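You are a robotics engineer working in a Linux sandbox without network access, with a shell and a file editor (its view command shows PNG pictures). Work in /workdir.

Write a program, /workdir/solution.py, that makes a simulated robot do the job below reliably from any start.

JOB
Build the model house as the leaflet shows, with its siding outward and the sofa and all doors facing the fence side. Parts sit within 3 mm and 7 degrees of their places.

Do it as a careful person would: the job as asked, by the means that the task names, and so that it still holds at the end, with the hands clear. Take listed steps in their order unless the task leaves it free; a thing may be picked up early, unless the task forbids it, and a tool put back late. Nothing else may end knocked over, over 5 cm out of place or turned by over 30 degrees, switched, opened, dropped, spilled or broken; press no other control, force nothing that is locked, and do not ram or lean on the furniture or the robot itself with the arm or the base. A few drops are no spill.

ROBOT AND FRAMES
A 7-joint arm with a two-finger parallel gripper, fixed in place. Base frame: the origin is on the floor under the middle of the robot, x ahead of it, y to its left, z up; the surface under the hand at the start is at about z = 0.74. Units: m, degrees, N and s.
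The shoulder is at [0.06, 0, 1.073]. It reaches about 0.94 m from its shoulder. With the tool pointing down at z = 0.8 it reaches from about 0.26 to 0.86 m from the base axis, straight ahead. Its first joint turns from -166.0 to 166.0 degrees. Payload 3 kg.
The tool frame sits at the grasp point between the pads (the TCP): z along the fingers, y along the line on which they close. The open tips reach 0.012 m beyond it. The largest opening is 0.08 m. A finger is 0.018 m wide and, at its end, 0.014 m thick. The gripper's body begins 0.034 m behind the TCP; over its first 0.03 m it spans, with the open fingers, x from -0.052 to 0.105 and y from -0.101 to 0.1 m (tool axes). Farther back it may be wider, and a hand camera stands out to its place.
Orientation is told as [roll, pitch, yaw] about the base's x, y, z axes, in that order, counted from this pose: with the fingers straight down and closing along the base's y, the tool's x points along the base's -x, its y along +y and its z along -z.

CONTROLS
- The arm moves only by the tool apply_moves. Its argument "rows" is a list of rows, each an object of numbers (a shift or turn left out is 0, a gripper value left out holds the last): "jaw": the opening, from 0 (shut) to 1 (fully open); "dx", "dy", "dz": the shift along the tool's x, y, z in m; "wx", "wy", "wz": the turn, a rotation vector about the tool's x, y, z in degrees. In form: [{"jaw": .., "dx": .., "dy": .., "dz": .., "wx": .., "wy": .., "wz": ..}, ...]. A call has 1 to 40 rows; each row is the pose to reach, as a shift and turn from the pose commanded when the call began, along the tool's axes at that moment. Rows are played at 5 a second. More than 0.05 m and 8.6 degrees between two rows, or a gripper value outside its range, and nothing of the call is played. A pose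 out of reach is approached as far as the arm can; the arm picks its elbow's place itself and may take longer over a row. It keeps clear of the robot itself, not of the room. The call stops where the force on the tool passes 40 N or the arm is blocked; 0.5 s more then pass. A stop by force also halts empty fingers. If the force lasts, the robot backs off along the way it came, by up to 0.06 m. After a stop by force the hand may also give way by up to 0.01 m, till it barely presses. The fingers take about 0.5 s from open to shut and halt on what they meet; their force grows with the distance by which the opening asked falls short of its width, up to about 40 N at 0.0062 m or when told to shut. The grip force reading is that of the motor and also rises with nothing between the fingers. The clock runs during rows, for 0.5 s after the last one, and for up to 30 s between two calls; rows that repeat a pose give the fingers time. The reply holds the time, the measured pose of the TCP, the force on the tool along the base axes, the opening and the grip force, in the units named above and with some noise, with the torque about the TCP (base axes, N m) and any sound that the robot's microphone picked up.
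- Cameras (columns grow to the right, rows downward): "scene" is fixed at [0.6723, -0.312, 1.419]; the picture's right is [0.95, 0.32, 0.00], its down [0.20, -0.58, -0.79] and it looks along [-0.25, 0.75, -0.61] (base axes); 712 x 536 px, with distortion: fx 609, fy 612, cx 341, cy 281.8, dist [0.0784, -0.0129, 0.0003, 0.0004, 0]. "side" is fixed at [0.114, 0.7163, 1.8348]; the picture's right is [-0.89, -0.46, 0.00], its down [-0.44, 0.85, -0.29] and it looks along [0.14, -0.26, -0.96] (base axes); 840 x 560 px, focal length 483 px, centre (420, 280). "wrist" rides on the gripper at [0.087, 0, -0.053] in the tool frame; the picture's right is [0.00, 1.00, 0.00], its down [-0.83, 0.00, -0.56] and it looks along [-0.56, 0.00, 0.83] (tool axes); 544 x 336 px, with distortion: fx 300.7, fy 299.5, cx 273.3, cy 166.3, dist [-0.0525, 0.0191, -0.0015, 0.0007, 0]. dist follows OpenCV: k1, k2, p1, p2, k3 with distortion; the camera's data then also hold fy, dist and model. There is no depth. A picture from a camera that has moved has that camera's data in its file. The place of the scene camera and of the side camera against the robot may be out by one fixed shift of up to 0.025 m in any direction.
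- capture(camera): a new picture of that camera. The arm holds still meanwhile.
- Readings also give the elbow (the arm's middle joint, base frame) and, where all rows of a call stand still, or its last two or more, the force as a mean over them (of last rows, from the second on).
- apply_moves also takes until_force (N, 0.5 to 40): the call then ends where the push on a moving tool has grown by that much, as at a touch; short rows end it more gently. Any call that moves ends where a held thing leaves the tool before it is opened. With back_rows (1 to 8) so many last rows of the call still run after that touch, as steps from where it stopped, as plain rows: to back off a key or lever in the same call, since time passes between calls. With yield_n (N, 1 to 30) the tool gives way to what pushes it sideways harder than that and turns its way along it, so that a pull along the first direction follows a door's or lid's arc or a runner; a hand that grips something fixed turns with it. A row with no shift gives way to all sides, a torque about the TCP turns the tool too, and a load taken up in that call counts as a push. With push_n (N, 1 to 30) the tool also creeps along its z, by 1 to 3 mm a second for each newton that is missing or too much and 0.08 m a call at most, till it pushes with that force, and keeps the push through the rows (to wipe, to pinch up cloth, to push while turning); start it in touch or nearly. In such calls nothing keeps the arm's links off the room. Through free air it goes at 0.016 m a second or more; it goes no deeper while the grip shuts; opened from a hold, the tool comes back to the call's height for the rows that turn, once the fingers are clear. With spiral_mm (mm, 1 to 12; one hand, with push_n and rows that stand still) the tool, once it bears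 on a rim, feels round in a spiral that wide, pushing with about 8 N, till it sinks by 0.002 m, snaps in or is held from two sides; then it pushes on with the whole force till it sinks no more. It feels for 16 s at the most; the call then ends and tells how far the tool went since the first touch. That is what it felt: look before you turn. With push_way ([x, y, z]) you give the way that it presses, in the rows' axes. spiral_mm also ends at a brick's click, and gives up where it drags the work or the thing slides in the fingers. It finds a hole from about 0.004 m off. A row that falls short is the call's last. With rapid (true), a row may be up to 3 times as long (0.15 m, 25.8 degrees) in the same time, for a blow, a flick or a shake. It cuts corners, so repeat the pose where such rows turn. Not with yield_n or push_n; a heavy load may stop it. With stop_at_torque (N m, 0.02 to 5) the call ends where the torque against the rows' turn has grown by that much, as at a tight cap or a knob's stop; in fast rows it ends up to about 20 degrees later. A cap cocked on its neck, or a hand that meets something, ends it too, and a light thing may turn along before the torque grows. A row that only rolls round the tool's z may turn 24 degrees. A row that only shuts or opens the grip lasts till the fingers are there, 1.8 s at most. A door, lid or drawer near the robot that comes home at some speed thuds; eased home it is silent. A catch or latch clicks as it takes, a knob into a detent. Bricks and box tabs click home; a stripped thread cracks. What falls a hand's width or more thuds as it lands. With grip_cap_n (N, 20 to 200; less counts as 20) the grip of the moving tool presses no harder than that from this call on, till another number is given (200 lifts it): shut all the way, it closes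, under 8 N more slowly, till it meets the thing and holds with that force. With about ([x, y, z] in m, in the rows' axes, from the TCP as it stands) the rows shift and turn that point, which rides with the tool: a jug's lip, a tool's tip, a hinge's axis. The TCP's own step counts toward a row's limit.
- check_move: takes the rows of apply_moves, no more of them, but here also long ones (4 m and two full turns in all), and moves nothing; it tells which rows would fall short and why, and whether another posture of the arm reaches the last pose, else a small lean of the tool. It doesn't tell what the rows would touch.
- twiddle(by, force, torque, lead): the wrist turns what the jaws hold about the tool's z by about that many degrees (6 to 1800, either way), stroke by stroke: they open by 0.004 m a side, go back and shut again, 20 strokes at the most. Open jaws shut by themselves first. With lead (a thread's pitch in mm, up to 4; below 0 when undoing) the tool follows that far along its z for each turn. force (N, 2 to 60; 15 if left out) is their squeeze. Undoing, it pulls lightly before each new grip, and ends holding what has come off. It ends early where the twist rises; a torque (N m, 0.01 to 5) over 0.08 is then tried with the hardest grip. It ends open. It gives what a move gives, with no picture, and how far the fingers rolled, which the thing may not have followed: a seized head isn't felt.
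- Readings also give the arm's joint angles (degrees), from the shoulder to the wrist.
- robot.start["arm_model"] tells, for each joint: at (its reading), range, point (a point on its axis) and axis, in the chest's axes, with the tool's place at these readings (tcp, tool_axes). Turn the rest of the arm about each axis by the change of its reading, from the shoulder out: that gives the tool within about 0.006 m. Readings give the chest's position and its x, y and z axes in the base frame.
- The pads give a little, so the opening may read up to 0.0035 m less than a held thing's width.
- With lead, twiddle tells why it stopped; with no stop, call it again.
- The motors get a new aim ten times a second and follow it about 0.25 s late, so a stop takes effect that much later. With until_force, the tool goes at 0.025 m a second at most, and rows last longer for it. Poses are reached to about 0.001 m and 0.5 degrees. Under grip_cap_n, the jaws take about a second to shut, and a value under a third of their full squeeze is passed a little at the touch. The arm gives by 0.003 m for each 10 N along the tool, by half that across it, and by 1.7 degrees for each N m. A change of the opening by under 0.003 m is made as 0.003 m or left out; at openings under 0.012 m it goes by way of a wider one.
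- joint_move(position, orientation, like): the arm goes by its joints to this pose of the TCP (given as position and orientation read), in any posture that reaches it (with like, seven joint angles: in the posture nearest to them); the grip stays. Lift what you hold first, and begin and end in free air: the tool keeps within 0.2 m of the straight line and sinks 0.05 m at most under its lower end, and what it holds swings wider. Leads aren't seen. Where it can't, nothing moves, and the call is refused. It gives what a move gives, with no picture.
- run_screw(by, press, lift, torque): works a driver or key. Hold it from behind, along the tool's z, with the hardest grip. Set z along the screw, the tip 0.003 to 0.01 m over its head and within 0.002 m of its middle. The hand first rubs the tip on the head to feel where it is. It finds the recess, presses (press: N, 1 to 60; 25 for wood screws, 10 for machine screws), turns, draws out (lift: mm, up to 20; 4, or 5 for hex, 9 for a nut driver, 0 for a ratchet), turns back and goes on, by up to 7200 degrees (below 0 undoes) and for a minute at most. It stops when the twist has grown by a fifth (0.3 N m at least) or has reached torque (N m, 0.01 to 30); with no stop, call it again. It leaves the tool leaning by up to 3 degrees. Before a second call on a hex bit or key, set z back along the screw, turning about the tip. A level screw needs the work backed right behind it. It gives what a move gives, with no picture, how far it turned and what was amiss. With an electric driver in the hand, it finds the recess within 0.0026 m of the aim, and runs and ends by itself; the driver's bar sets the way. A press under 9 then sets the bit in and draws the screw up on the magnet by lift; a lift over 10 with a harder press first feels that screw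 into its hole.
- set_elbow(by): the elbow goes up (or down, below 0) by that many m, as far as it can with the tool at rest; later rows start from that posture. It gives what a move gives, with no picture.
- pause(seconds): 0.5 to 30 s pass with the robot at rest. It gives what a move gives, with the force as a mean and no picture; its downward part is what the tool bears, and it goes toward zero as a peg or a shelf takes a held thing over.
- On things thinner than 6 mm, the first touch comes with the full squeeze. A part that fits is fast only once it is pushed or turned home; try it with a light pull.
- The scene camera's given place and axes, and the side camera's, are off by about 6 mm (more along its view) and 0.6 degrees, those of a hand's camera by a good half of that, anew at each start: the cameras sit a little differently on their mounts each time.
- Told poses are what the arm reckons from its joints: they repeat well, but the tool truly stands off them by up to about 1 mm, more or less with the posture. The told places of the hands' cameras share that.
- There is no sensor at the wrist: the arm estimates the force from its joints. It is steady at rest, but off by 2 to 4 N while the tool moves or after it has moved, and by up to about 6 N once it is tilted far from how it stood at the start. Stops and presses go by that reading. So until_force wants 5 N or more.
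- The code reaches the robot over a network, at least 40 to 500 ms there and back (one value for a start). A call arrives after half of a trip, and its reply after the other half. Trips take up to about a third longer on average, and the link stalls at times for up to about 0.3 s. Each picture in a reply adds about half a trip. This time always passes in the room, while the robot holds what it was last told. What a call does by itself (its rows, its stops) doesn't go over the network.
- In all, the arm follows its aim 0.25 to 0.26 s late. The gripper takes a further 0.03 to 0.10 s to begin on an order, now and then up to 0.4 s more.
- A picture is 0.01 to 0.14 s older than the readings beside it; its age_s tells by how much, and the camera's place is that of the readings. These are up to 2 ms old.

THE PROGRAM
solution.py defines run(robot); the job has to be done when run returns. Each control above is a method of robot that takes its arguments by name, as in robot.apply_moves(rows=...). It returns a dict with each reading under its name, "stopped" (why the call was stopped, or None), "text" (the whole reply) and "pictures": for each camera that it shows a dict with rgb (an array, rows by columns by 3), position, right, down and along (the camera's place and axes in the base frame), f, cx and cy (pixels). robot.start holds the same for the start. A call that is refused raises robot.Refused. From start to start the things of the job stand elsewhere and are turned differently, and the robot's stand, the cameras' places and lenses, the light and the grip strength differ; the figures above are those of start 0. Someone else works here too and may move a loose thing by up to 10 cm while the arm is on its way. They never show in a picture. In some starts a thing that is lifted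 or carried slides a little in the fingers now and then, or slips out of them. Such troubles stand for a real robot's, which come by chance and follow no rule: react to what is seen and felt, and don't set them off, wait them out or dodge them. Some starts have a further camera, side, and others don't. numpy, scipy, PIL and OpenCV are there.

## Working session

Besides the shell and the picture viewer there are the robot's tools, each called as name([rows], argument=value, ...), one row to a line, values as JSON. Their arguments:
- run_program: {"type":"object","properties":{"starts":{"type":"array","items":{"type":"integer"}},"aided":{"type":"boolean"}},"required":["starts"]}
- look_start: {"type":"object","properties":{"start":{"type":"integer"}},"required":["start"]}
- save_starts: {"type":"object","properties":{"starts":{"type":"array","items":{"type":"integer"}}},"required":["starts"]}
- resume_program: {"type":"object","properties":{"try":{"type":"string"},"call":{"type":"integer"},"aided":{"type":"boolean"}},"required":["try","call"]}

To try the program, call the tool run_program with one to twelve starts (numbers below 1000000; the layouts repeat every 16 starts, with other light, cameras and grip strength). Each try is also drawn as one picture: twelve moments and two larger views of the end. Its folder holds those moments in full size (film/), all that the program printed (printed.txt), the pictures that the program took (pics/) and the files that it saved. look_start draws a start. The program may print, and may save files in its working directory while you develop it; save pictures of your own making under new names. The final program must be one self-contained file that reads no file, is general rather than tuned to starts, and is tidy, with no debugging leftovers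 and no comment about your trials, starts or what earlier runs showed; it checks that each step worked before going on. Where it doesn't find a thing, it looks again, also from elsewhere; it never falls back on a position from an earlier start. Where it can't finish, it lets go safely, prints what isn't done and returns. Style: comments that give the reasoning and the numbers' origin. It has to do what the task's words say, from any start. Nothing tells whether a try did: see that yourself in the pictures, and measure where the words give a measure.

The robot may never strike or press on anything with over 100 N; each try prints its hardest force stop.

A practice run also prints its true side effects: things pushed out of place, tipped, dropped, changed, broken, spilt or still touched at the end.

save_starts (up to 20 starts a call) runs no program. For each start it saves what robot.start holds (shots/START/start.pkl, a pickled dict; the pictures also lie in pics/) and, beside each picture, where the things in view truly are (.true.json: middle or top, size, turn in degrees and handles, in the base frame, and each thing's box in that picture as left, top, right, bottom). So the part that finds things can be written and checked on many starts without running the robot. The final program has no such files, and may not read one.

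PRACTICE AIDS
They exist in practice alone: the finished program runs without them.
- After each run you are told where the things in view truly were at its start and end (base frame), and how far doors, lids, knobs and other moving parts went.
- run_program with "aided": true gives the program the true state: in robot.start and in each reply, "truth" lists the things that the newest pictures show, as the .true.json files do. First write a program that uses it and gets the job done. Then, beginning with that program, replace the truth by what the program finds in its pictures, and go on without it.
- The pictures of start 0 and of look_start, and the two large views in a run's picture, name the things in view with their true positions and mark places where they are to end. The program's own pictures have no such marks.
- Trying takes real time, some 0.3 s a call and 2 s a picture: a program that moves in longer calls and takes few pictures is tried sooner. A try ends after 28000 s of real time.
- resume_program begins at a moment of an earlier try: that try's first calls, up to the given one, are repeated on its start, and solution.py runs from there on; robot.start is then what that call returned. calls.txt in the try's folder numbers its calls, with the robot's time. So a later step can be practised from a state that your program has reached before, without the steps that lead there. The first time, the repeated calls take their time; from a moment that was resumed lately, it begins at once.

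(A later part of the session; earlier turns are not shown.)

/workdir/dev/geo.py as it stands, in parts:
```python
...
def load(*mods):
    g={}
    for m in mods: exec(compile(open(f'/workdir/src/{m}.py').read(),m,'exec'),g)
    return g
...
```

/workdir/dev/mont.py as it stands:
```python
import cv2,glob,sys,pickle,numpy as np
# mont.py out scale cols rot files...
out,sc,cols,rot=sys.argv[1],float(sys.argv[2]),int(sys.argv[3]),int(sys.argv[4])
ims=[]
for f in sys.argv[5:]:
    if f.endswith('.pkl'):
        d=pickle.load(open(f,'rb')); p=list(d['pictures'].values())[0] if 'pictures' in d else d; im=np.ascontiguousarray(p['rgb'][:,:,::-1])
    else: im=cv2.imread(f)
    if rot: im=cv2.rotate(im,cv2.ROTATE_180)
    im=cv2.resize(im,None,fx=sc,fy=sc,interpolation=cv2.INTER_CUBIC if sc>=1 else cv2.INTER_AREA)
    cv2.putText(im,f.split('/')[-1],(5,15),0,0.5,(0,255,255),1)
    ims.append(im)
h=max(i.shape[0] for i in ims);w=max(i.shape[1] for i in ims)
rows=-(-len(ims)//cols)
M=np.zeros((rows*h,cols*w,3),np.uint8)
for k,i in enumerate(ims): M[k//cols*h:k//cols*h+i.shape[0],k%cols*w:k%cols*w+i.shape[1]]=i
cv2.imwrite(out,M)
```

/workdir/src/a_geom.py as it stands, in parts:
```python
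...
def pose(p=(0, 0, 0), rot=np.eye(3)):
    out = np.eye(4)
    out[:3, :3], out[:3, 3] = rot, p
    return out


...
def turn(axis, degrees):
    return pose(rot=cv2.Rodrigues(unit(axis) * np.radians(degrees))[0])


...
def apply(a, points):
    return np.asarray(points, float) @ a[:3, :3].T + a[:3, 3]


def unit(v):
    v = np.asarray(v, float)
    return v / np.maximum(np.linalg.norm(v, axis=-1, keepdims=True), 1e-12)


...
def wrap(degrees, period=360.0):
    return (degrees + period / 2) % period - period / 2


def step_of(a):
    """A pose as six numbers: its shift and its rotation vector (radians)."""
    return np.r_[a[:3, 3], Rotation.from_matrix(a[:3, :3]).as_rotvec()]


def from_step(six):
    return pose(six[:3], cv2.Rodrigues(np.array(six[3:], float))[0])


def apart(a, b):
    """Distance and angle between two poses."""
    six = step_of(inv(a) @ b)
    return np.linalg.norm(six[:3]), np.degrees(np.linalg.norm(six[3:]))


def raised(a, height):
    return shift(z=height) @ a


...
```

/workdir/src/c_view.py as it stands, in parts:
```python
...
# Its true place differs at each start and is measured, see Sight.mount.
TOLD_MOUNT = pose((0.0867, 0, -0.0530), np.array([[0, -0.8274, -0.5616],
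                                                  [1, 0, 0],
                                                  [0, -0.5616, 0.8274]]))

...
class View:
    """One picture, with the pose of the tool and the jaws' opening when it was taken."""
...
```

View /tmp/lay.png

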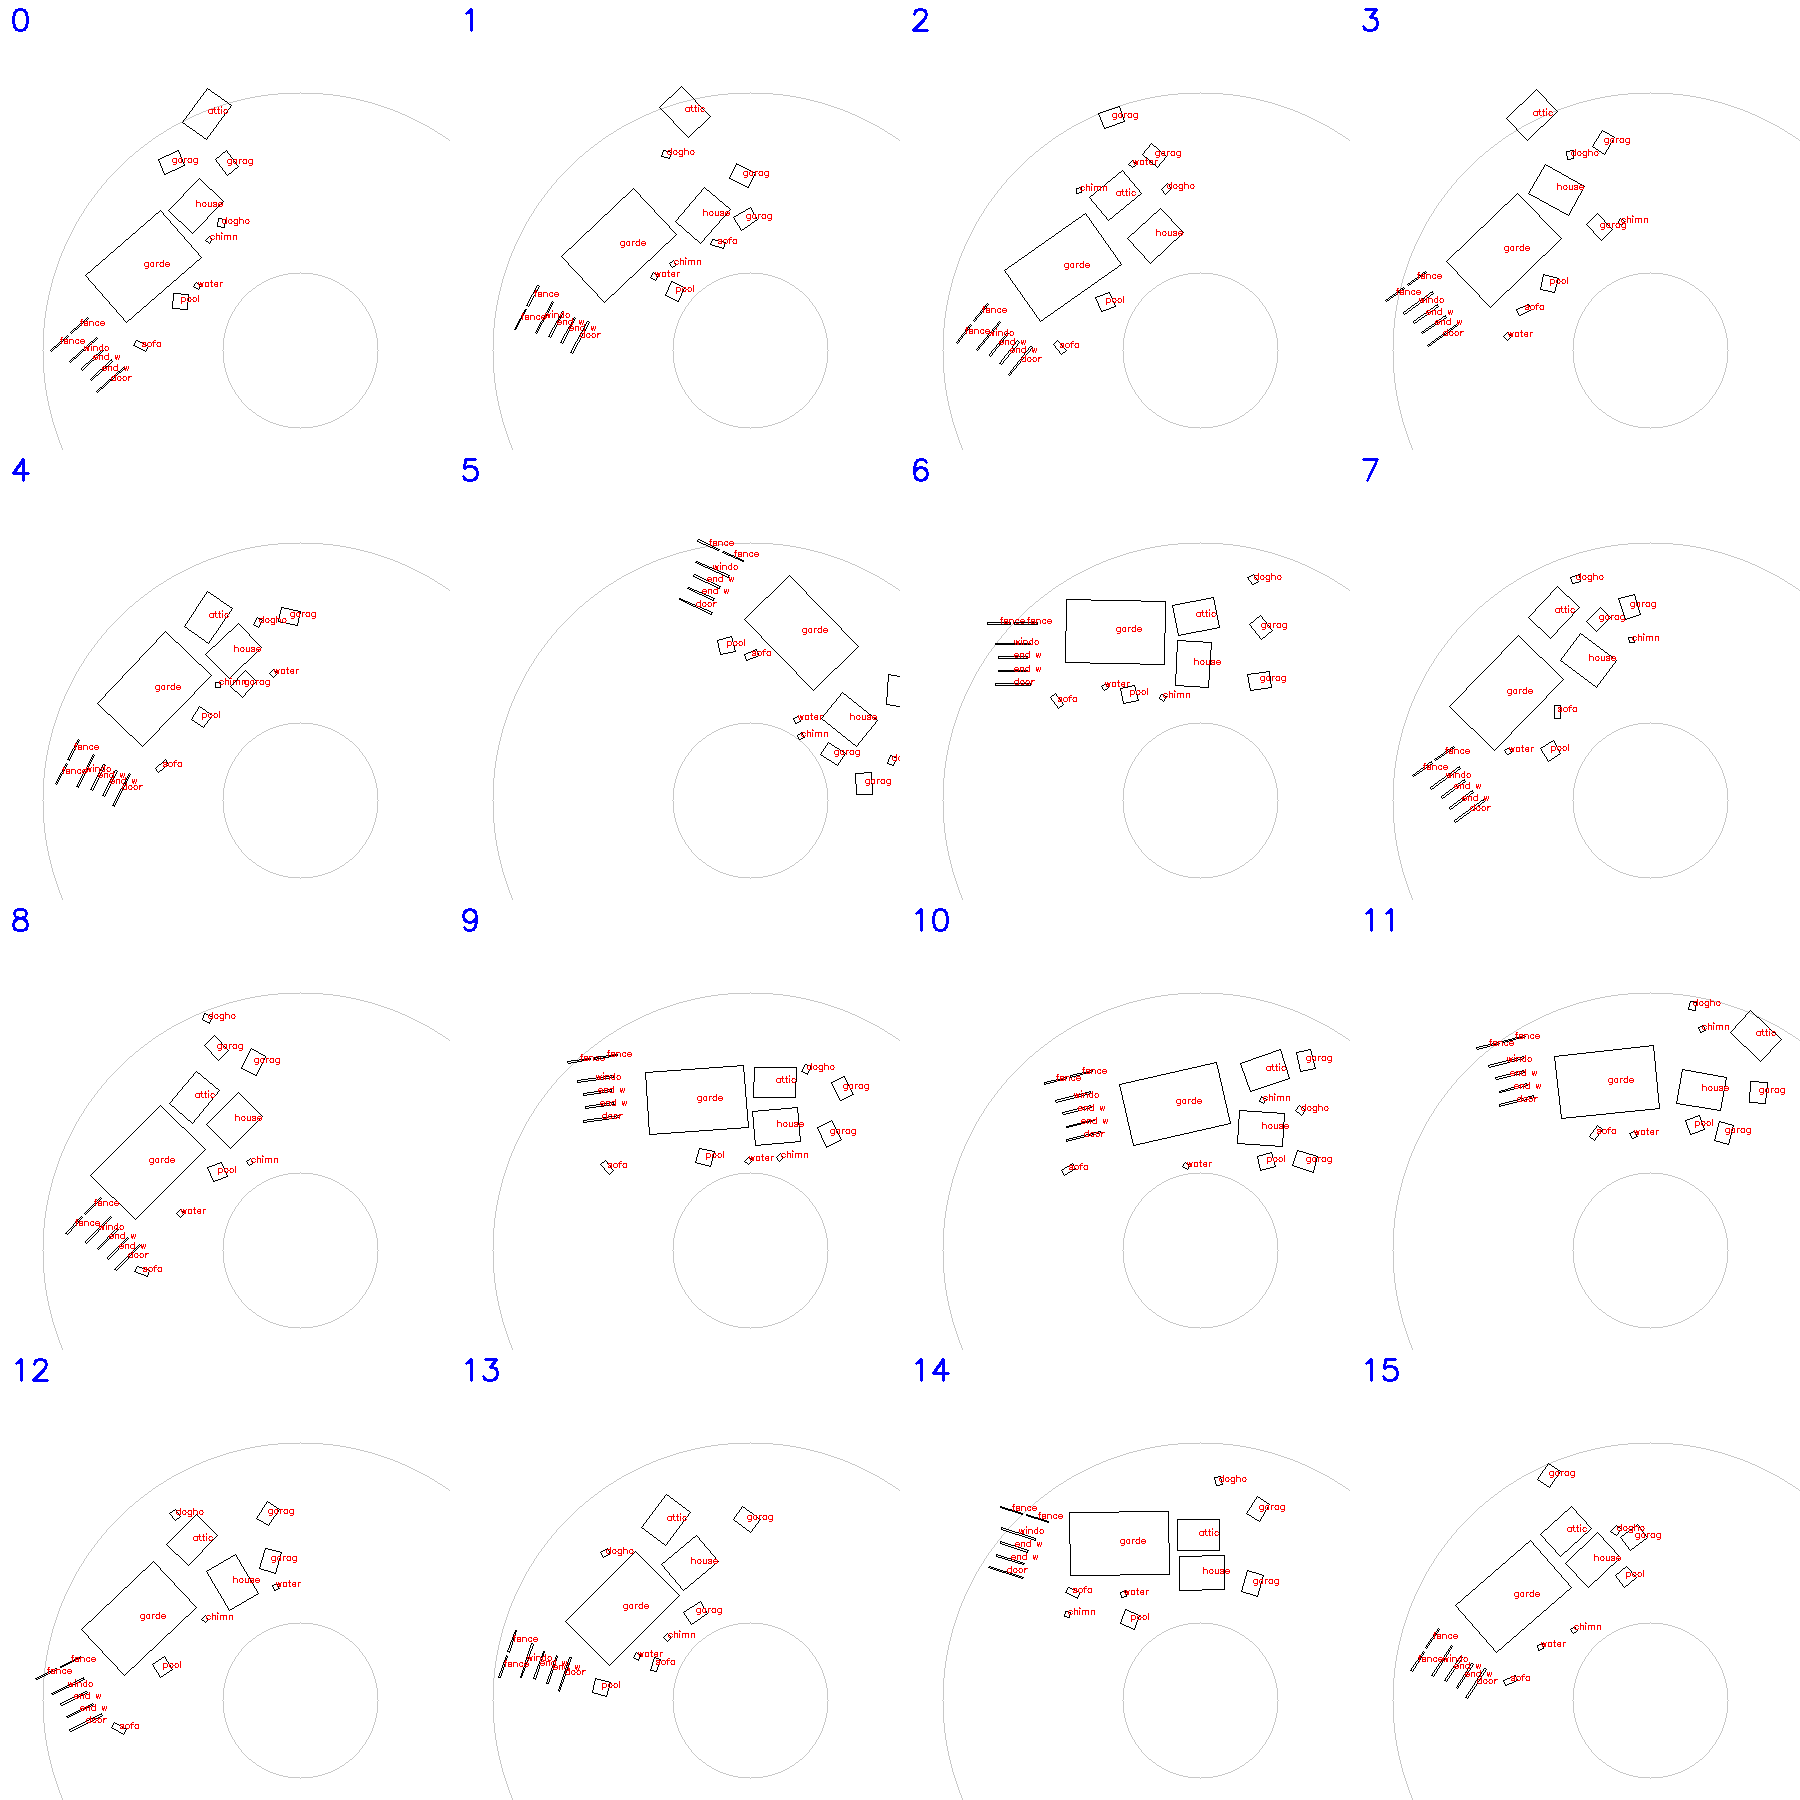

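```bash
cd /workdir; ls runs/007_start10/pics | head; cat runs/007_start10/pics/001_wrist.json; echo; head -c 2500 runs/007_start10/printed.txt; echo; head -8 runs/007_start10/calls.txt | cut -c1-300; df -h /workdir | tail -1; du -sh runs; ls pics shots/3/pics; python - <<'E'
import pickle,numpy as np
for s in range(16):
    d=pickle.load(open(f'/workdir/shots/{s}/start.pkl','rb'))
    print(s,d['position'],d['orientation'],d['joint angles'],d['chest position'],np.round(d['chest axes'][0],3))
E
```

```text
000_scene.json
000_scene.png
000_side.json
000_side.png
000_wrist.json
000_wrist.png
027_wrist.json
027_wrist.png
029_wrist.json
029_wrist.png

{'stopped': None, 'text': 'would fall short: row 2, 3 (row 2: the arm is stretched; short by 0.334 m and 0.0 degrees; another posture of the arm reaches the last pose)', 'would fall short': 'row 2, 3 (row 2: the arm is stretched; short by 0.334 m and 0.0 degrees; another posture of the arm reaches the last pose)', 'truth': [{'name': 'garden base', 'centre': [0.487, 0.083, 0.75], 'size': [0.33, 0.21, 0.02], 'yaw': -77.0, 'tilt': 0, 'foot_top_z': [0.74, 0.76]}, {'name': 'end wall', 'centre': [0.422, 0.399, 0.789], 'size': [0.096, 0.006, 0.078], 'yaw': -76.0, 'tilt': 0, 'foot_top_z': [0.75, 0.827]}, {'name': 'end wall', 'centre': [0.466, 0.41, 0.789], 'size': [0.096, 0.006, 0.078], 'yaw': -76.0, 'tilt': 0, 'foot_top_z': [0.75, 0.827]}, {'name': 'window wall', 'centre': [0.51, 0.422, 0.785], 'size': [0.119, 0.006, 0.07], 'yaw': -76.0, 'tilt': 0, 'foot_top_z': [0.75, 0.82]}, {'name': 'door wall', 'centre': [0.379, 0.388, 0.785], 'size': [0.119, 0.006, 0.07], 'yaw': -76.0, 'tilt': 0, 'foot_top_z': [0.75, 0.82]}, {'name': 'fence panel', 'centre': [0.564, 0.482, 0.768], 'size': [0.076, 0.005, 0.036], 'yaw': -76.0, 'tilt': 0, 'foot_top_z':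 [0.75, 0.786]}, {'name': 'fence panel', 'centre': [0.587, 0.395, 0.768], 'size': [0.076, 0.005, 0.036], 'yaw': -76.0, 'tilt': 0, 'foot_top_z': [0.75, 0.786]}, {'name': 'model sofa', 'centre': [0.269, 0.438, 0.753], 'size': [0.044, 0.02, 0.026], 'yaw': 121.0, 'tilt': 0, 'foot_top_z': [0.74, 0.766]}, {'name': 'model water heater', 'centre': [0.28, 0.045, 0.763], 'size': [0.018, 0.018, 0.047], 'yaw': 54.0, 'tilt': 0, 'foot_top_z': [0.74, 0.787]}, {'name': 'attic floor', 'centre': [0.597, -0.217, 0.753], 'size': [0.14, 0.1, 0.026], 'yaw': -71.0, 'tilt': 0, 'foot_top_z': [0.74, 0.766]}, {'name': 'house roof', 'centre': [0.405, -0.204, 0.768], 'size': [0.15, 0.112, 0.056], 'yaw': -94.0, 'tilt': 0, 'foot_top_z': [0.74, 0.796]}, {'name': 'chimney', 'centre': [0.499, -0.209, 0.761], 'size': [0.017, 0.017, 0.043], 'yaw': -120.0, 'tilt': 0, 'foot_top_z': [0.74, 0.783]}, {'name': 'model garage', 'centre': [0.631, -0.353, 0.762], 'size': [0.048, 0.066, 0.044], 'yaw': 102.0, 'tilt': 0, 'foot_top_z': [0.74, 0.784]}, {'name': 'garage roof', 'centre': [0.296, -0.351, 0.748], 'size': [0.054, 0.072, 0.017], 'yaw': 163.0, 'tilt': 0, 'foot_top_z': [0.74, 0.757]}, {'name': 'model pool', 'centre': [0.295, -0.221, 0.75], 'size': [0.05, 0.05, 0.02], 'yaw': 105.0, 'tilt': 0, 'foot_top_z': [0.74, 0.76]}, {'name': 'model doghouse', 'centre': [0.465, -0.335,
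1 0.1 s check_move
2 0.3 s check_move
3 0.4 s check_move
4 0.6 s check_move
5 4.0 s apply_moves
6 5.1 s pause
7 6.8 s pause
8 8.4 s apply_moves
/dev/vda        252G  1.6G   80G   2% /
127M	runs
pics:

shots/3/pics:
000_scene.json
000_scene.png
000_scene.true.json
000_side.json
000_side.png
000_side.true.json
000_wrist.json
000_wrist.png
000_wrist.true.json
0 [0.3941, 0.3981, 1.0043] [0.0, -0.1, 0.0] [49.8, -0.2, 0.2, 129.4, -0.1, 50.8, 50.2] [-0.0, 0.0001, 1.0728] [ 1. -0.  0.]
1 [0.4226, 0.0389, 1.0025] [-0.1, -0.1, 0.2] [6.1, -27.3, 0.1, 157.1, -0.1, 50.2, 6.0] [0.0002, 0.0, 1.073] [ 1. -0.  0.]
2 [0.4261, 0.1538, 0.9834] [0.0, 0.0, 0.0] [23.0, -18.8, -0.2, 153.0, -0.1, 45.8, 22.9] [-0.0, 0.0, 1.073] [ 1. -0.  0.]
3 [0.0544, 0.5416, 1.0888] [0.0, 0.0, 0.0] [87.2, -1.8, 3.4, 117.9, 0.2, 63.8, 90.5] [0.0, 0.0001, 1.073] [1. 0. 0.]
4 [0.3049, 0.4098, 1.0424] [0.1, 0.0, -0.1] [58.9, -10.1, 0.2, 134.5, 0.1, 55.5, 59.1] [0.0, -0.0001, 1.0731] [1. 0. 0.]
5 [0.3836, -0.243, 1.0581] [0.0, 0.0, 0.0] [-6.5, -27.5, -28.6, 145.2, -14.7, 60.2, -24.9] [0.0, -0.0, 1.0729] [1. 0. 0.]
6 [0.4842, 0.2071, 1.0694] [0.0, 0.0, 0.0] [25.8, -12.7, 0.2, 133.1, 0.0, 59.6, 26.0] [-0.0, -0.0, 1.073] [1. 0. 0.]
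7 [0.2251, 0.4991, 1.0793] [0.0, 0.0, 0.0] [71.2, -4.0, 0.5, 122.0, 0.0, 62.0, 71.7] [0.0002, -0.0002, 1.0731] [ 1. -0.  0.]
8 [0.0007, 0.3945, 1.0553] [0.0, 0.0, -0.1] [59.3, -31.4, 36.8, 146.1, 20.8, 61.5, 81.7] [0.0002, 0.0, 1.0728] [ 1. -0.  0.]
9 [0.4514, -0.1781, 1.0064] [0.0, 0.0, 0.0] [18.6, -20.6, -42.6, 145.2, -17.7, 51.6, -11.0] [-0.0002, 0.0, 1.073] [1. 0. 0.]
10 [0.4455, -0.1929, 1.0768] [-0.1, -0.1, 0.2] [-5.3, -21.8, -19.8, 139.4, -8.3, 61.3, -20.0] [-0.0, 0.0002, 1.0731] [1. 0. 0.]
11 [0.4381, 0.2077, 1.038] [0.0, 0.1, 0.0] [28.7, -17.7, 0.1, 142.9, 0.0, 54.9, 28.8] [-0.0, -0.0001, 1.073] [1. 0. 0.]
12 [0.0226, 0.4021, 1.0397] [0.0, 0.0, 0.0] [65.6, -26.1, 28.6, 147.1, 14.5, 57.0, 83.7] [-0.0002, 0.0, 1.0732] [1. 0. 0.]
13 [0.4151, 0.1289, 1.071] [0.0, 0.0, 0.0] [18.4, -30.2, 1.4, 148.5, 0.9, 61.7, 19.3] [0.0, -0.0, 1.0729] [1. 0. 0.]
14 [0.4541, -0.0514, 0.988] [0.0, 0.0, 0.0] [-6.3, -19.3, -1.1, 152.7, -0.5, 46.6, -7.0] [-0.0001, -0.0, 1.0731] [1. 0. 0.]
15 [0.1513, 0.3647, 1.0568] [0.0, 0.0, 0.0] [75.3, -29.6, 0.6, 150.2, 0.3, 59.4, 75.7] [-0.0, -0.0001, 1.073] [1. 0. 0.]cat: runs/007_start10/pics/001_wrist.json: No such file or directory
```

```bash
cd /workdir; python dev/mont.py /tmp/a.png 0.62 4 0 $(for s in 1 2 4 5 6 8 9 10 11 12 13 14; do echo shots/$s/pics/000_scene.png; done)
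```

```text
(no output)
```

View /tmp/a.png

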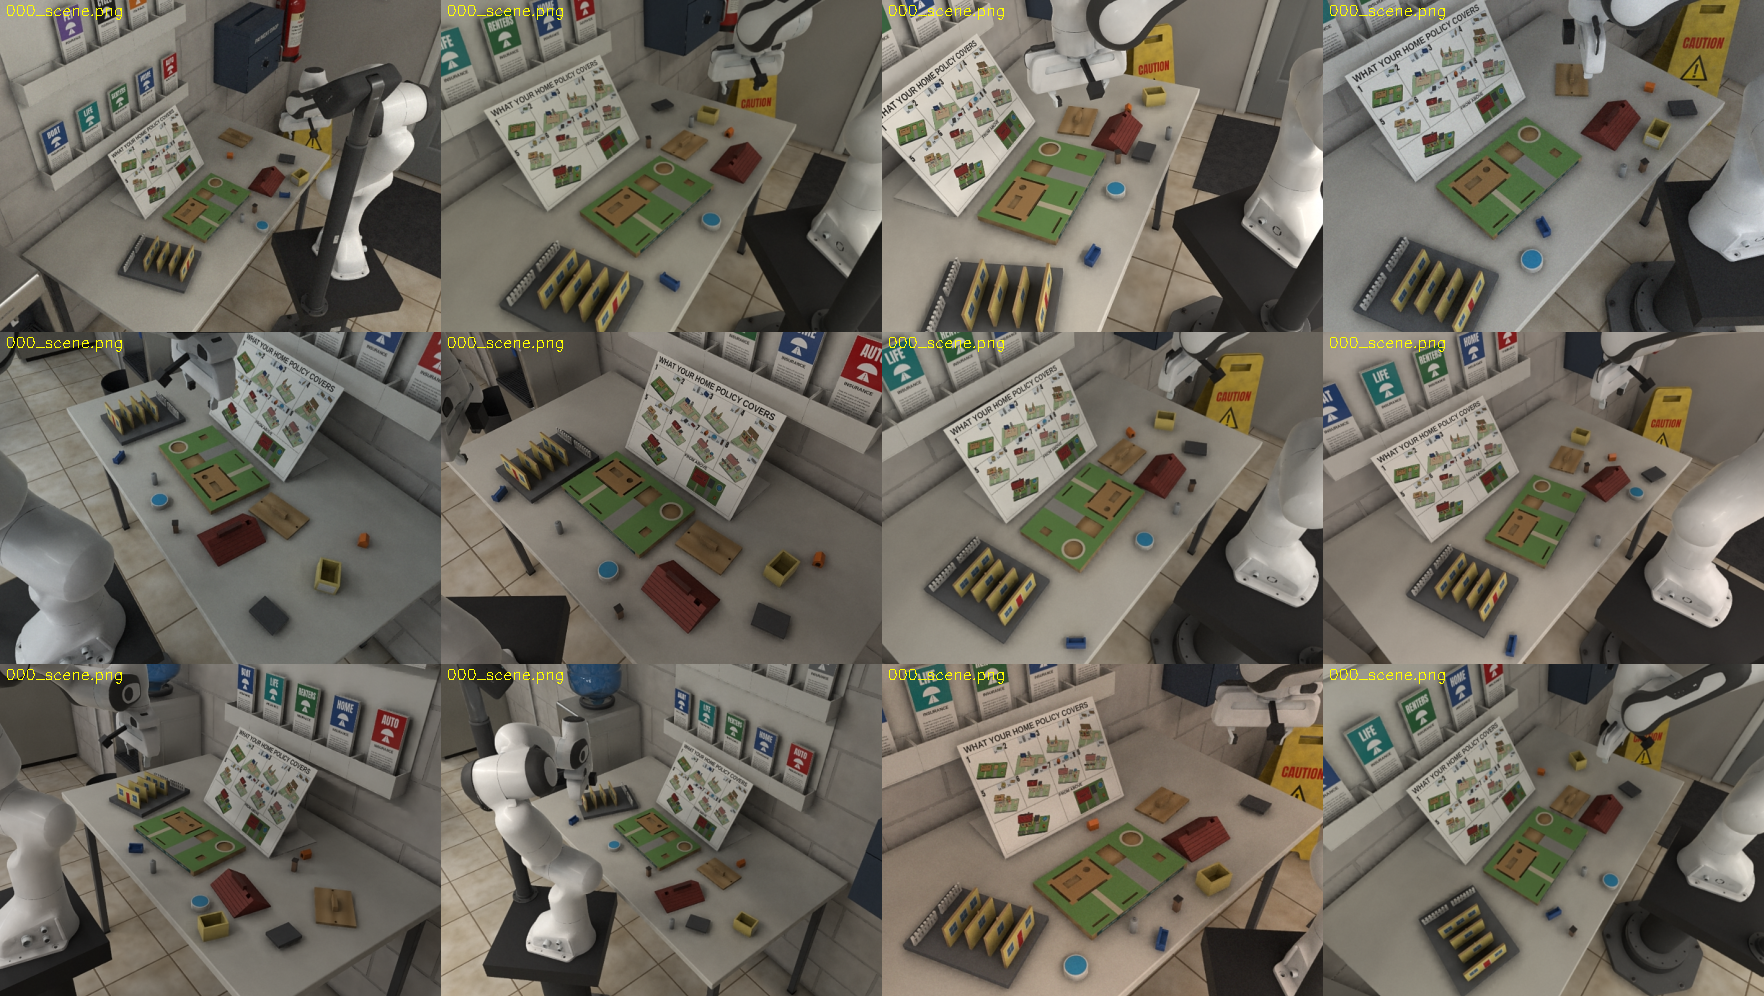

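```bash
cd /workdir; cat runs/007_start10/pics/027_wrist.json; python - <<'E'
import pickle,numpy as np
for s in range(16):
    d=pickle.load(open(f'/workdir/shots/{s}/start.pkl','rb'))
    p=d['pictures']['scene']; print(s,np.round(p['position'],2),np.round(p['along'],2),p['f'],p['rgb'].shape, d['pictures']['wrist']['f'])
E
```

```text
{"position": [0.3916, 0.1114, 0.9429], "right": [-0.2267, 0.9739, -0.0011], "down": [0.8044, 0.1879, 0.5635], "along": [0.549, 0.1268, -0.8261], "f": 300.7, "cx": 273.3, "cy": 166.3, "fy": 299.5, "dist": [-0.0525, 0.0191, -0.0015, 0.0007, 0], "model": "radial", "age_s": 0.03}0 [ 0.67 -0.31  1.42] [-0.25  0.75 -0.61] 609.0 (536, 712, 3) 300.7
1 [-0.96  0.66  2.06] [ 0.75 -0.14 -0.65] 734.4 (536, 712, 3) 300.7
2 [-0.44  0.62  1.48] [ 0.73 -0.17 -0.66] 586.0 (536, 712, 3) 300.7
3 [ 0.44 -0.33  1.91] [ 0.01  0.59 -0.81] 732.1 (536, 712, 3) 300.7
4 [-0.39  0.68  1.51] [ 0.66 -0.26 -0.7 ] 653.4 (536, 712, 3) 300.7
5 [0.54 0.51 1.66] [-0.03 -0.59 -0.81] 685.6 (536, 712, 3) 300.7
6 [ 0.13 -0.4   1.51] [ 0.36  0.54 -0.76] 560.2 (536, 712, 3) 300.7
7 [ 0.68 -0.33  1.41] [-0.29  0.69 -0.66] 539.3 (536, 712, 3) 300.7
8 [ 0.36 -0.21  1.58] [-0.01  0.64 -0.77] 613.5 (536, 712, 3) 300.7
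9 [0.07 0.68 1.6 ] [ 0.39 -0.48 -0.78] 584.8 (536, 712, 3) 300.7
10 [0.04 0.6  1.57] [ 0.43 -0.5  -0.75] 506.5 (536, 712, 3) 300.7
11 [-0.09 -0.94  1.58] [ 0.48  0.68 -0.55] 734.4 (536, 712, 3) 300.7
12 [ 0.44 -0.9   1.96] [-0.07  0.76 -0.64] 734.4 (536, 712, 3) 300.7
13 [-0.49  0.44  1.58] [ 0.74  0.03 -0.67] 728.1 (536, 712, 3) 300.7
14 [0.2  0.74 1.63] [ 0.33 -0.48 -0.81] 493.6 (536, 712, 3) 300.7
15 [ 0.79 -0.25  1.36] [-0.37  0.7  -0.61] 512.7 (536, 712, 3) 300.7
```

```bash
cd /workdir; cat > src/e_arm.py <<'E'
# ---------------------------------------------------------------- the arm

DOWN = pose(rot=np.diag([-1.0, 1.0, -1.0]))   # the tool at orientation [0, 0, 0]
FULL_OPENING = 0.08
# From the arm model: the shoulder, the two long links with their elbow offset,
# and the way from the TCP back and aside to the wrist's middle joint.
SHOULDER = np.array([0.06, 0.0, 1.073])
UPPER_ARM, FOREARM, ELBOW_ASIDE, WRIST_BACK, WRIST_ASIDE = 0.316, 0.384, 0.0825, 0.207, 0.088
JOINT_RANGES = np.array([(-164, 164), (-99, 99), (-164, 164), (27, 174),
                         (-164, 164), (-33, 179), (-209, 119)], float)


def signed_angle(a, b, axis):
    return np.degrees(np.arctan2(np.cross(a, b) @ axis, a @ b))


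def posture(tool):
    """The joint angles that reach a pose with the elbow straight up; None if there are none."""
    along = tool[:3, 2]
    flange = tool[:3, 3] - WRIST_BACK * along - SHOULDER
    upper, fore = np.hypot(UPPER_ARM, ELBOW_ASIDE), np.hypot(FOREARM, ELBOW_ASIDE)
    lead1, lead2 = np.arctan2(ELBOW_ASIDE, UPPER_ARM), np.arctan2(ELBOW_ASIDE, FOREARM)
    forearm = unit(flange * [1, 1, 0])
    # The wrist's offset lies in the plane of forearm and tool, which depends on it in turn.
    for _ in range(6):
        aside = unit(forearm - (forearm @ along) * along)
        aside *= np.sign(aside[:2] @ flange[:2])
        wrist = flange - WRIST_ASIDE * aside
        span, out = np.linalg.norm(wrist), unit(wrist * [1, 1, 0])
        if not fore - upper < span < fore + upper:
            return None
        bend = np.arccos((span ** 2 - upper ** 2 - fore ** 2) / (2 * upper * fore)) + lead1 + lead2
        lift = np.arccos((span ** 2 + upper ** 2 - fore ** 2) / (2 * span * upper))
        lean = np.arccos(wrist[2] / span) - lift - lead1
        forearm = np.sin(lean + bend) * out + np.cos(lean + bend) * Z
    hinge = np.cross(aside, along)
    return np.array([signed_angle(X, out, Z), np.degrees(lean), 0, np.degrees(bend),
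                     signed_angle(np.cross(Z, out), hinge, forearm),
                     signed_angle(forearm, along, hinge),
                     wrap(signed_angle(-aside, tool[:3, 0], along) + 45) - 45])


def joint_room(tool):
    """How many degrees the tightest joint has left at this pose."""
    angles = posture(tool)
    if angles is None:
        return -np.inf
    return min((angles - JOINT_RANGES[:, 0]).min(), (JOINT_RANGES[:, 1] - angles).min())


def bearing(point):
    return np.degrees(np.arctan2(point[1] - SHOULDER[1], point[0] - SHOULDER[0]))


def stance(tool):
    """The tool's twist and lean (two angles) against the arm's own direction.

    The twist is counted so that it never runs through the last joint's stop.
    """
    rot = turn(Z, -bearing(tool[:3, 3])) @ tool @ DOWN
    twist = wrap(np.degrees(np.arctan2(rot[1, 0] - rot[0, 1], rot[0, 0] + rot[1, 1])) - 45) + 45
    return np.r_[twist, np.degrees(step_of(rot @ turn(Z, -twist))[3:5])]


def with_stance(point, angles):
    lean = from_step(np.radians([0, 0, 0, angles[1], angles[2], 0]))
    return pose(point) @ turn(Z, bearing(point)) @ lean @ turn(Z, angles[0]) @ DOWN


def swing(a, b):
    """Poses on the way from a to b: straight, but bent round the robot where it is near."""
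    near = min(0.30, *(np.linalg.norm((t[:3, 3] - SHOULDER)[:2]) for t in (a, b)))
    first, last = stance(a), stance(b)
    count = int(max(apart(a, b)[0] / 0.04, np.abs(last - first).max() / 15)) + 1
    out = []
    for share in np.arange(1, count + 1) / count:
        point = (1 - share) * a[:3, 3] + share * b[:3, 3] - SHOULDER
        point[:2] *= max(1, near / np.linalg.norm(point[:2]))
        out.append(with_stance(point + SHOULDER, first + share * (last - first)))
    return out


def between(a, b, share):
    return a @ from_step(share * step_of(inv(a) @ b))


class Arm:
    """Moves the tool through poses, and keeps the last readings."""
    ROW_SHIFT, ROW_TURN = 0.045, 8.0   # just under the limits for a row

    def __init__(self, robot):
        self.robot = robot
        self.note(robot.start)
        self.aim = self.at

    def note(self, reply):
        rot = Rotation.from_euler("xyz", reply["orientation"], degrees=True).as_matrix()
        self.at = pose(reply["position"], rot) @ DOWN
        self.width, self.joints = reply["grip_width"], np.array(reply["joint angles"])
        self.force, self.stopped = np.array(reply["ft_force"]), reply["stopped"]

    def rows(self, poses):
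        steps = [step_of(inv(self.aim) @ p) for p in poses]
        return [dict(zip(("dx", "dy", "dz", "wx", "wy", "wz"),
                         map(float, np.r_[s[:3], np.degrees(s[3:])]))) for s in steps]

    def play(self, poses, opening=None, **options):
        """One call. After a stop the arm's aim is the place where the tool got to."""
        rows = self.rows(poses)
        for row in rows if opening is not None else ():
            row["jaw"] = float(np.clip(opening / FULL_OPENING, 0, 1))
        self.note(self.robot.apply_moves(rows=rows, **options))
        there = not self.stopped and apart(self.at, poses[-1])[0] < 4 * MM
        self.aim = poses[-1] if there else self.at
        return there

    def go(self, path, opening=None, row=ROW_SHIFT, **options):
        """Follows a list of poses, starting and ending gently; tells whether it got there."""
        path = [self.aim, *path]
        sizes = [apart(a, b) for a, b in zip(path, path[1:])]
        marks = np.cumsum([0] + [max(d / row, angle / self.ROW_TURN, 1e-6) for d, angle in sizes])
        ease = np.ones(int(marks[-1]) + 3 if marks[-1] > 1 else 1)
        if len(ease) > 2:
            ease[[0, -1]] = 0.35
            ease[[1, -2]] = 0.7 if len(ease) > 4 else ease[[1, -2]]
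        poses = []
        for mark in np.cumsum(ease) / ease.sum() * marks[-1]:
            k = min(np.searchsorted(marks, mark), len(sizes)) - 1
            poses.append(between(path[k], path[k + 1], (mark - marks[k]) / (marks[k + 1] - marks[k])))
        while poses:
            # Rotation vectors are taken from the call's first pose, so a call turns by 70 degrees at most.
            count = next((i for i, p in enumerate(poses) if apart(self.aim, p)[1] > 170), len(poses))
            count = min(count, 40)
            if not self.play(poses[:count], opening, **options):
                return False
            poses = poses[count:]
        return True

    def can_follow(self, path):
        path = path[::-1][::-(-len(path) // 40)][::-1]
        return "would fall short" not in self.robot.check_move(rows=self.rows(path))

    def look(self):
        return View(self.robot.capture(camera="wrist")["pictures"]["wrist"], self.width)


def aimed(target, heading, dip, distance):
    """The tool pose whose camera looks at a point, along a heading and this far below level."""
    own_dip = np.degrees(np.arcsin(TOLD_MOUNT[2, 2]))
    tool = turn(Z, heading) @ turn(Y, dip - own_dip) @ DOWN
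    return pose(target - apply(tool @ TOLD_MOUNT, distance * Z)) @ tool
E
python - <<'E'
import re
s=open('/workdir/src/c_view.py').read()
s=s.replace('''pose((0.0867, 0, -0.0530), np.array([[0, -0.8274, -0.5616],
                                                  [1, 0, 0],
                                                  [0, -0.5616, 0.8274]]))''','''pose((0.0868, 0, -0.0531)) @ turn(Y, -34.19) @ turn(Z, 90)''')
open('/workdir/src/c_view.py','w').write(s)
E
cat > dev/build.py <<'E'
"""build.py mod... : concatenates src modules (and dev/*.py extras) into solution.py"""
import sys,os
parts=[]
for m in sys.argv[1:]:
    f=f'/workdir/src/{m}.py' if os.path.exists(f'/workdir/src/{m}.py') else f'/workdir/dev/{m}.py'
    parts.append(open(f).read().strip('\n'))
open('/workdir/solution.py','w').write('\n\n\n'.join(parts)+'\n')
E
cat > dev/x_survey.py <<'E'
import pickle,time
def run(robot):
    arm=Arm(robot); t0=time.time()
    v=View(robot.start['pictures']['scene']); r,g,b=cv2.split(v.smooth)
    m=(g>1.18*r)&(g>1.35*b)&(g>25)
    ys,xs=np.nonzero(m)
    rays=np.c_[(xs-v.centre[0])/v.focal[0],(ys-v.centre[1])/v.focal[1],np.ones(len(xs))]@v.told[:3,:3].T
    P=v.told[:3,3]+rays*((0.76-v.told[2,3])/rays[:,2])[:,None]; P=P[(np.hypot(P[:,0],P[:,1])<0.85)]
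    c=np.median(P,0); P=P[np.linalg.norm(P-c,axis=1)<0.22]; c=(np.percentile(P,3,0)+np.percentile(P,97,0))/2
    az=bearing(c); print('base',c,az)
    out=[]
    def visit(t):
        path=swing(arm.aim,t); ok=arm.go(path)
        print(ok,arm.stopped,np.round(arm.joints),np.round(posture(t)),np.round(apart(arm.at,t),4),round(time.time()-t0,1))
        out.append((robot.capture(camera='wrist')['pictures']['wrist'],arm.width,arm.at,arm.joints))
    arm.go([raised(arm.aim,1.10-arm.aim[2,3])])
    side=1 if bearing(arm.at[:3,3])>az else -1
    for rad,dip,azs in ((0.24,66,(50,17,-17,-50)),(0.44,62,(-52,-17,17,52))):
        for a in azs:
            h=az+side*a; eye=SHOULDER*[1,1,0]+rad*turn(Z,h)[:3,0]+1.15*Z
            visit(aimed(eye,h,dip,0))
    for tw,dip in ((150,62),(75,56),(-80,56),(0,75)):
        visit(aimed(c,az+tw,dip,0.30 if tw!=150 else 0.34) if tw!=150 else aimed(c-0.04*turn(Z,az)[:3,0],az+tw,72,0.36))
    pickle.dump(out,open('views.pkl','wb'))
E
python dev/build.py a_geom b_kit c_view e_arm x_survey; python - <<'E'
exec(open('/workdir/solution.py').read())
print(TOLD_MOUNT)
import pickle
for s in (0,1,2,3,14):
    d=pickle.load(open(f'/workdir/shots/{s}/start.pkl','rb'))
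    class R: start=d
    a=Arm(R); print(d['joint angles'],np.round(posture(a.at),1),stance(a.at),apart(with_stance(a.at[:3,3],stance(a.at)),a.at))
for tw,dip,dist in ((150,72,.36),(75,56,.3),(-80,56,.3),(0,75,.3)):
    t=aimed(np.array([.56,0,.76]),tw,dip,dist); print(np.round(t[:3,3],3),np.round(apply(t,TOLD_MOUNT[:3,3]),3),np.round(stance(t)),np.round(posture(t)))
E
```

```text
[[ 5.06500851e-17 -8.27178664e-01 -5.61939016e-01  8.68000000e-02]
 [ 1.00000000e+00  6.12323400e-17  0.00000000e+00  0.00000000e+00]
 [ 3.44088409e-17 -5.61939016e-01  8.27178664e-01 -5.31000000e-02]
 [ 0.00000000e+00  0.00000000e+00  0.00000000e+00  1.00000000e+00]]
[49.8, -0.2, 0.2, 129.4, -0.1, 50.8, 50.2] [ 5.000e+01 -2.000e-01  0.000e+00  1.293e+02 -1.000e-01  5.080e+01
  5.010e+01] [-49.99540271  -0.07659929  -0.06428491] (np.float64(0.0), np.float64(8.234406584684825e-16))
[6.1, -27.3, 0.1, 157.1, -0.1, 50.2, 6.0] [ 6.200e+00 -2.730e+01  0.000e+00  1.571e+02 -1.000e-01  5.010e+01
  6.100e+00] [-5.92340174 -0.10978586 -0.08914626] (np.float64(0.0), np.float64(7.355024523840526e-15))
[23.0, -18.8, -0.2, 153.0, -0.1, 45.8, 22.9] [ 22.8 -18.8   0.  153.   -0.   45.8  22.8] [-22.7874609   0.          0.       ] (np.float64(0.0), np.float64(0.0))
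[87.2, -1.8, 3.4, 117.9, 0.2, 63.8, 90.5] [ 90.6  -1.8   0.  118.    0.   63.8  90.6] [-90.59240202   0.           0.        ] (np.float64(0.0), np.float64(1.2804459218567189e-14))
[-6.3, -19.3, -1.1, 152.7, -0.5, 46.6, -7.0] [ -7.4 -19.3   0.  152.6   0.   46.7  -7.4] [7.43078644 0.         0.        ] (np.float64(0.0), np.float64(6.334398473660868e-15))
[ 0.597 -0.021  1.027] [ 0.656 -0.056  1.102] [152.  -8. -14.] [  -1.   -5.    0.  135.  -13.   36. -141.]
[ 0.539 -0.078  0.955] [ 0.517 -0.162  1.009] [84. -0.  0.] [ -9.  -1.   0. 138.  -0.  42. -84.]
[0.546 0.08  0.955] [0.531 0.165 1.009] [-89.   0.   0.] [  9.   0.   0. 137.   0.  43.  89.]
[0.547 0.    0.971] [0.482 0.    1.05 ] [ 0.  0. 19.] [  0.   7.   0. 122.   0.  70.   0.]
```

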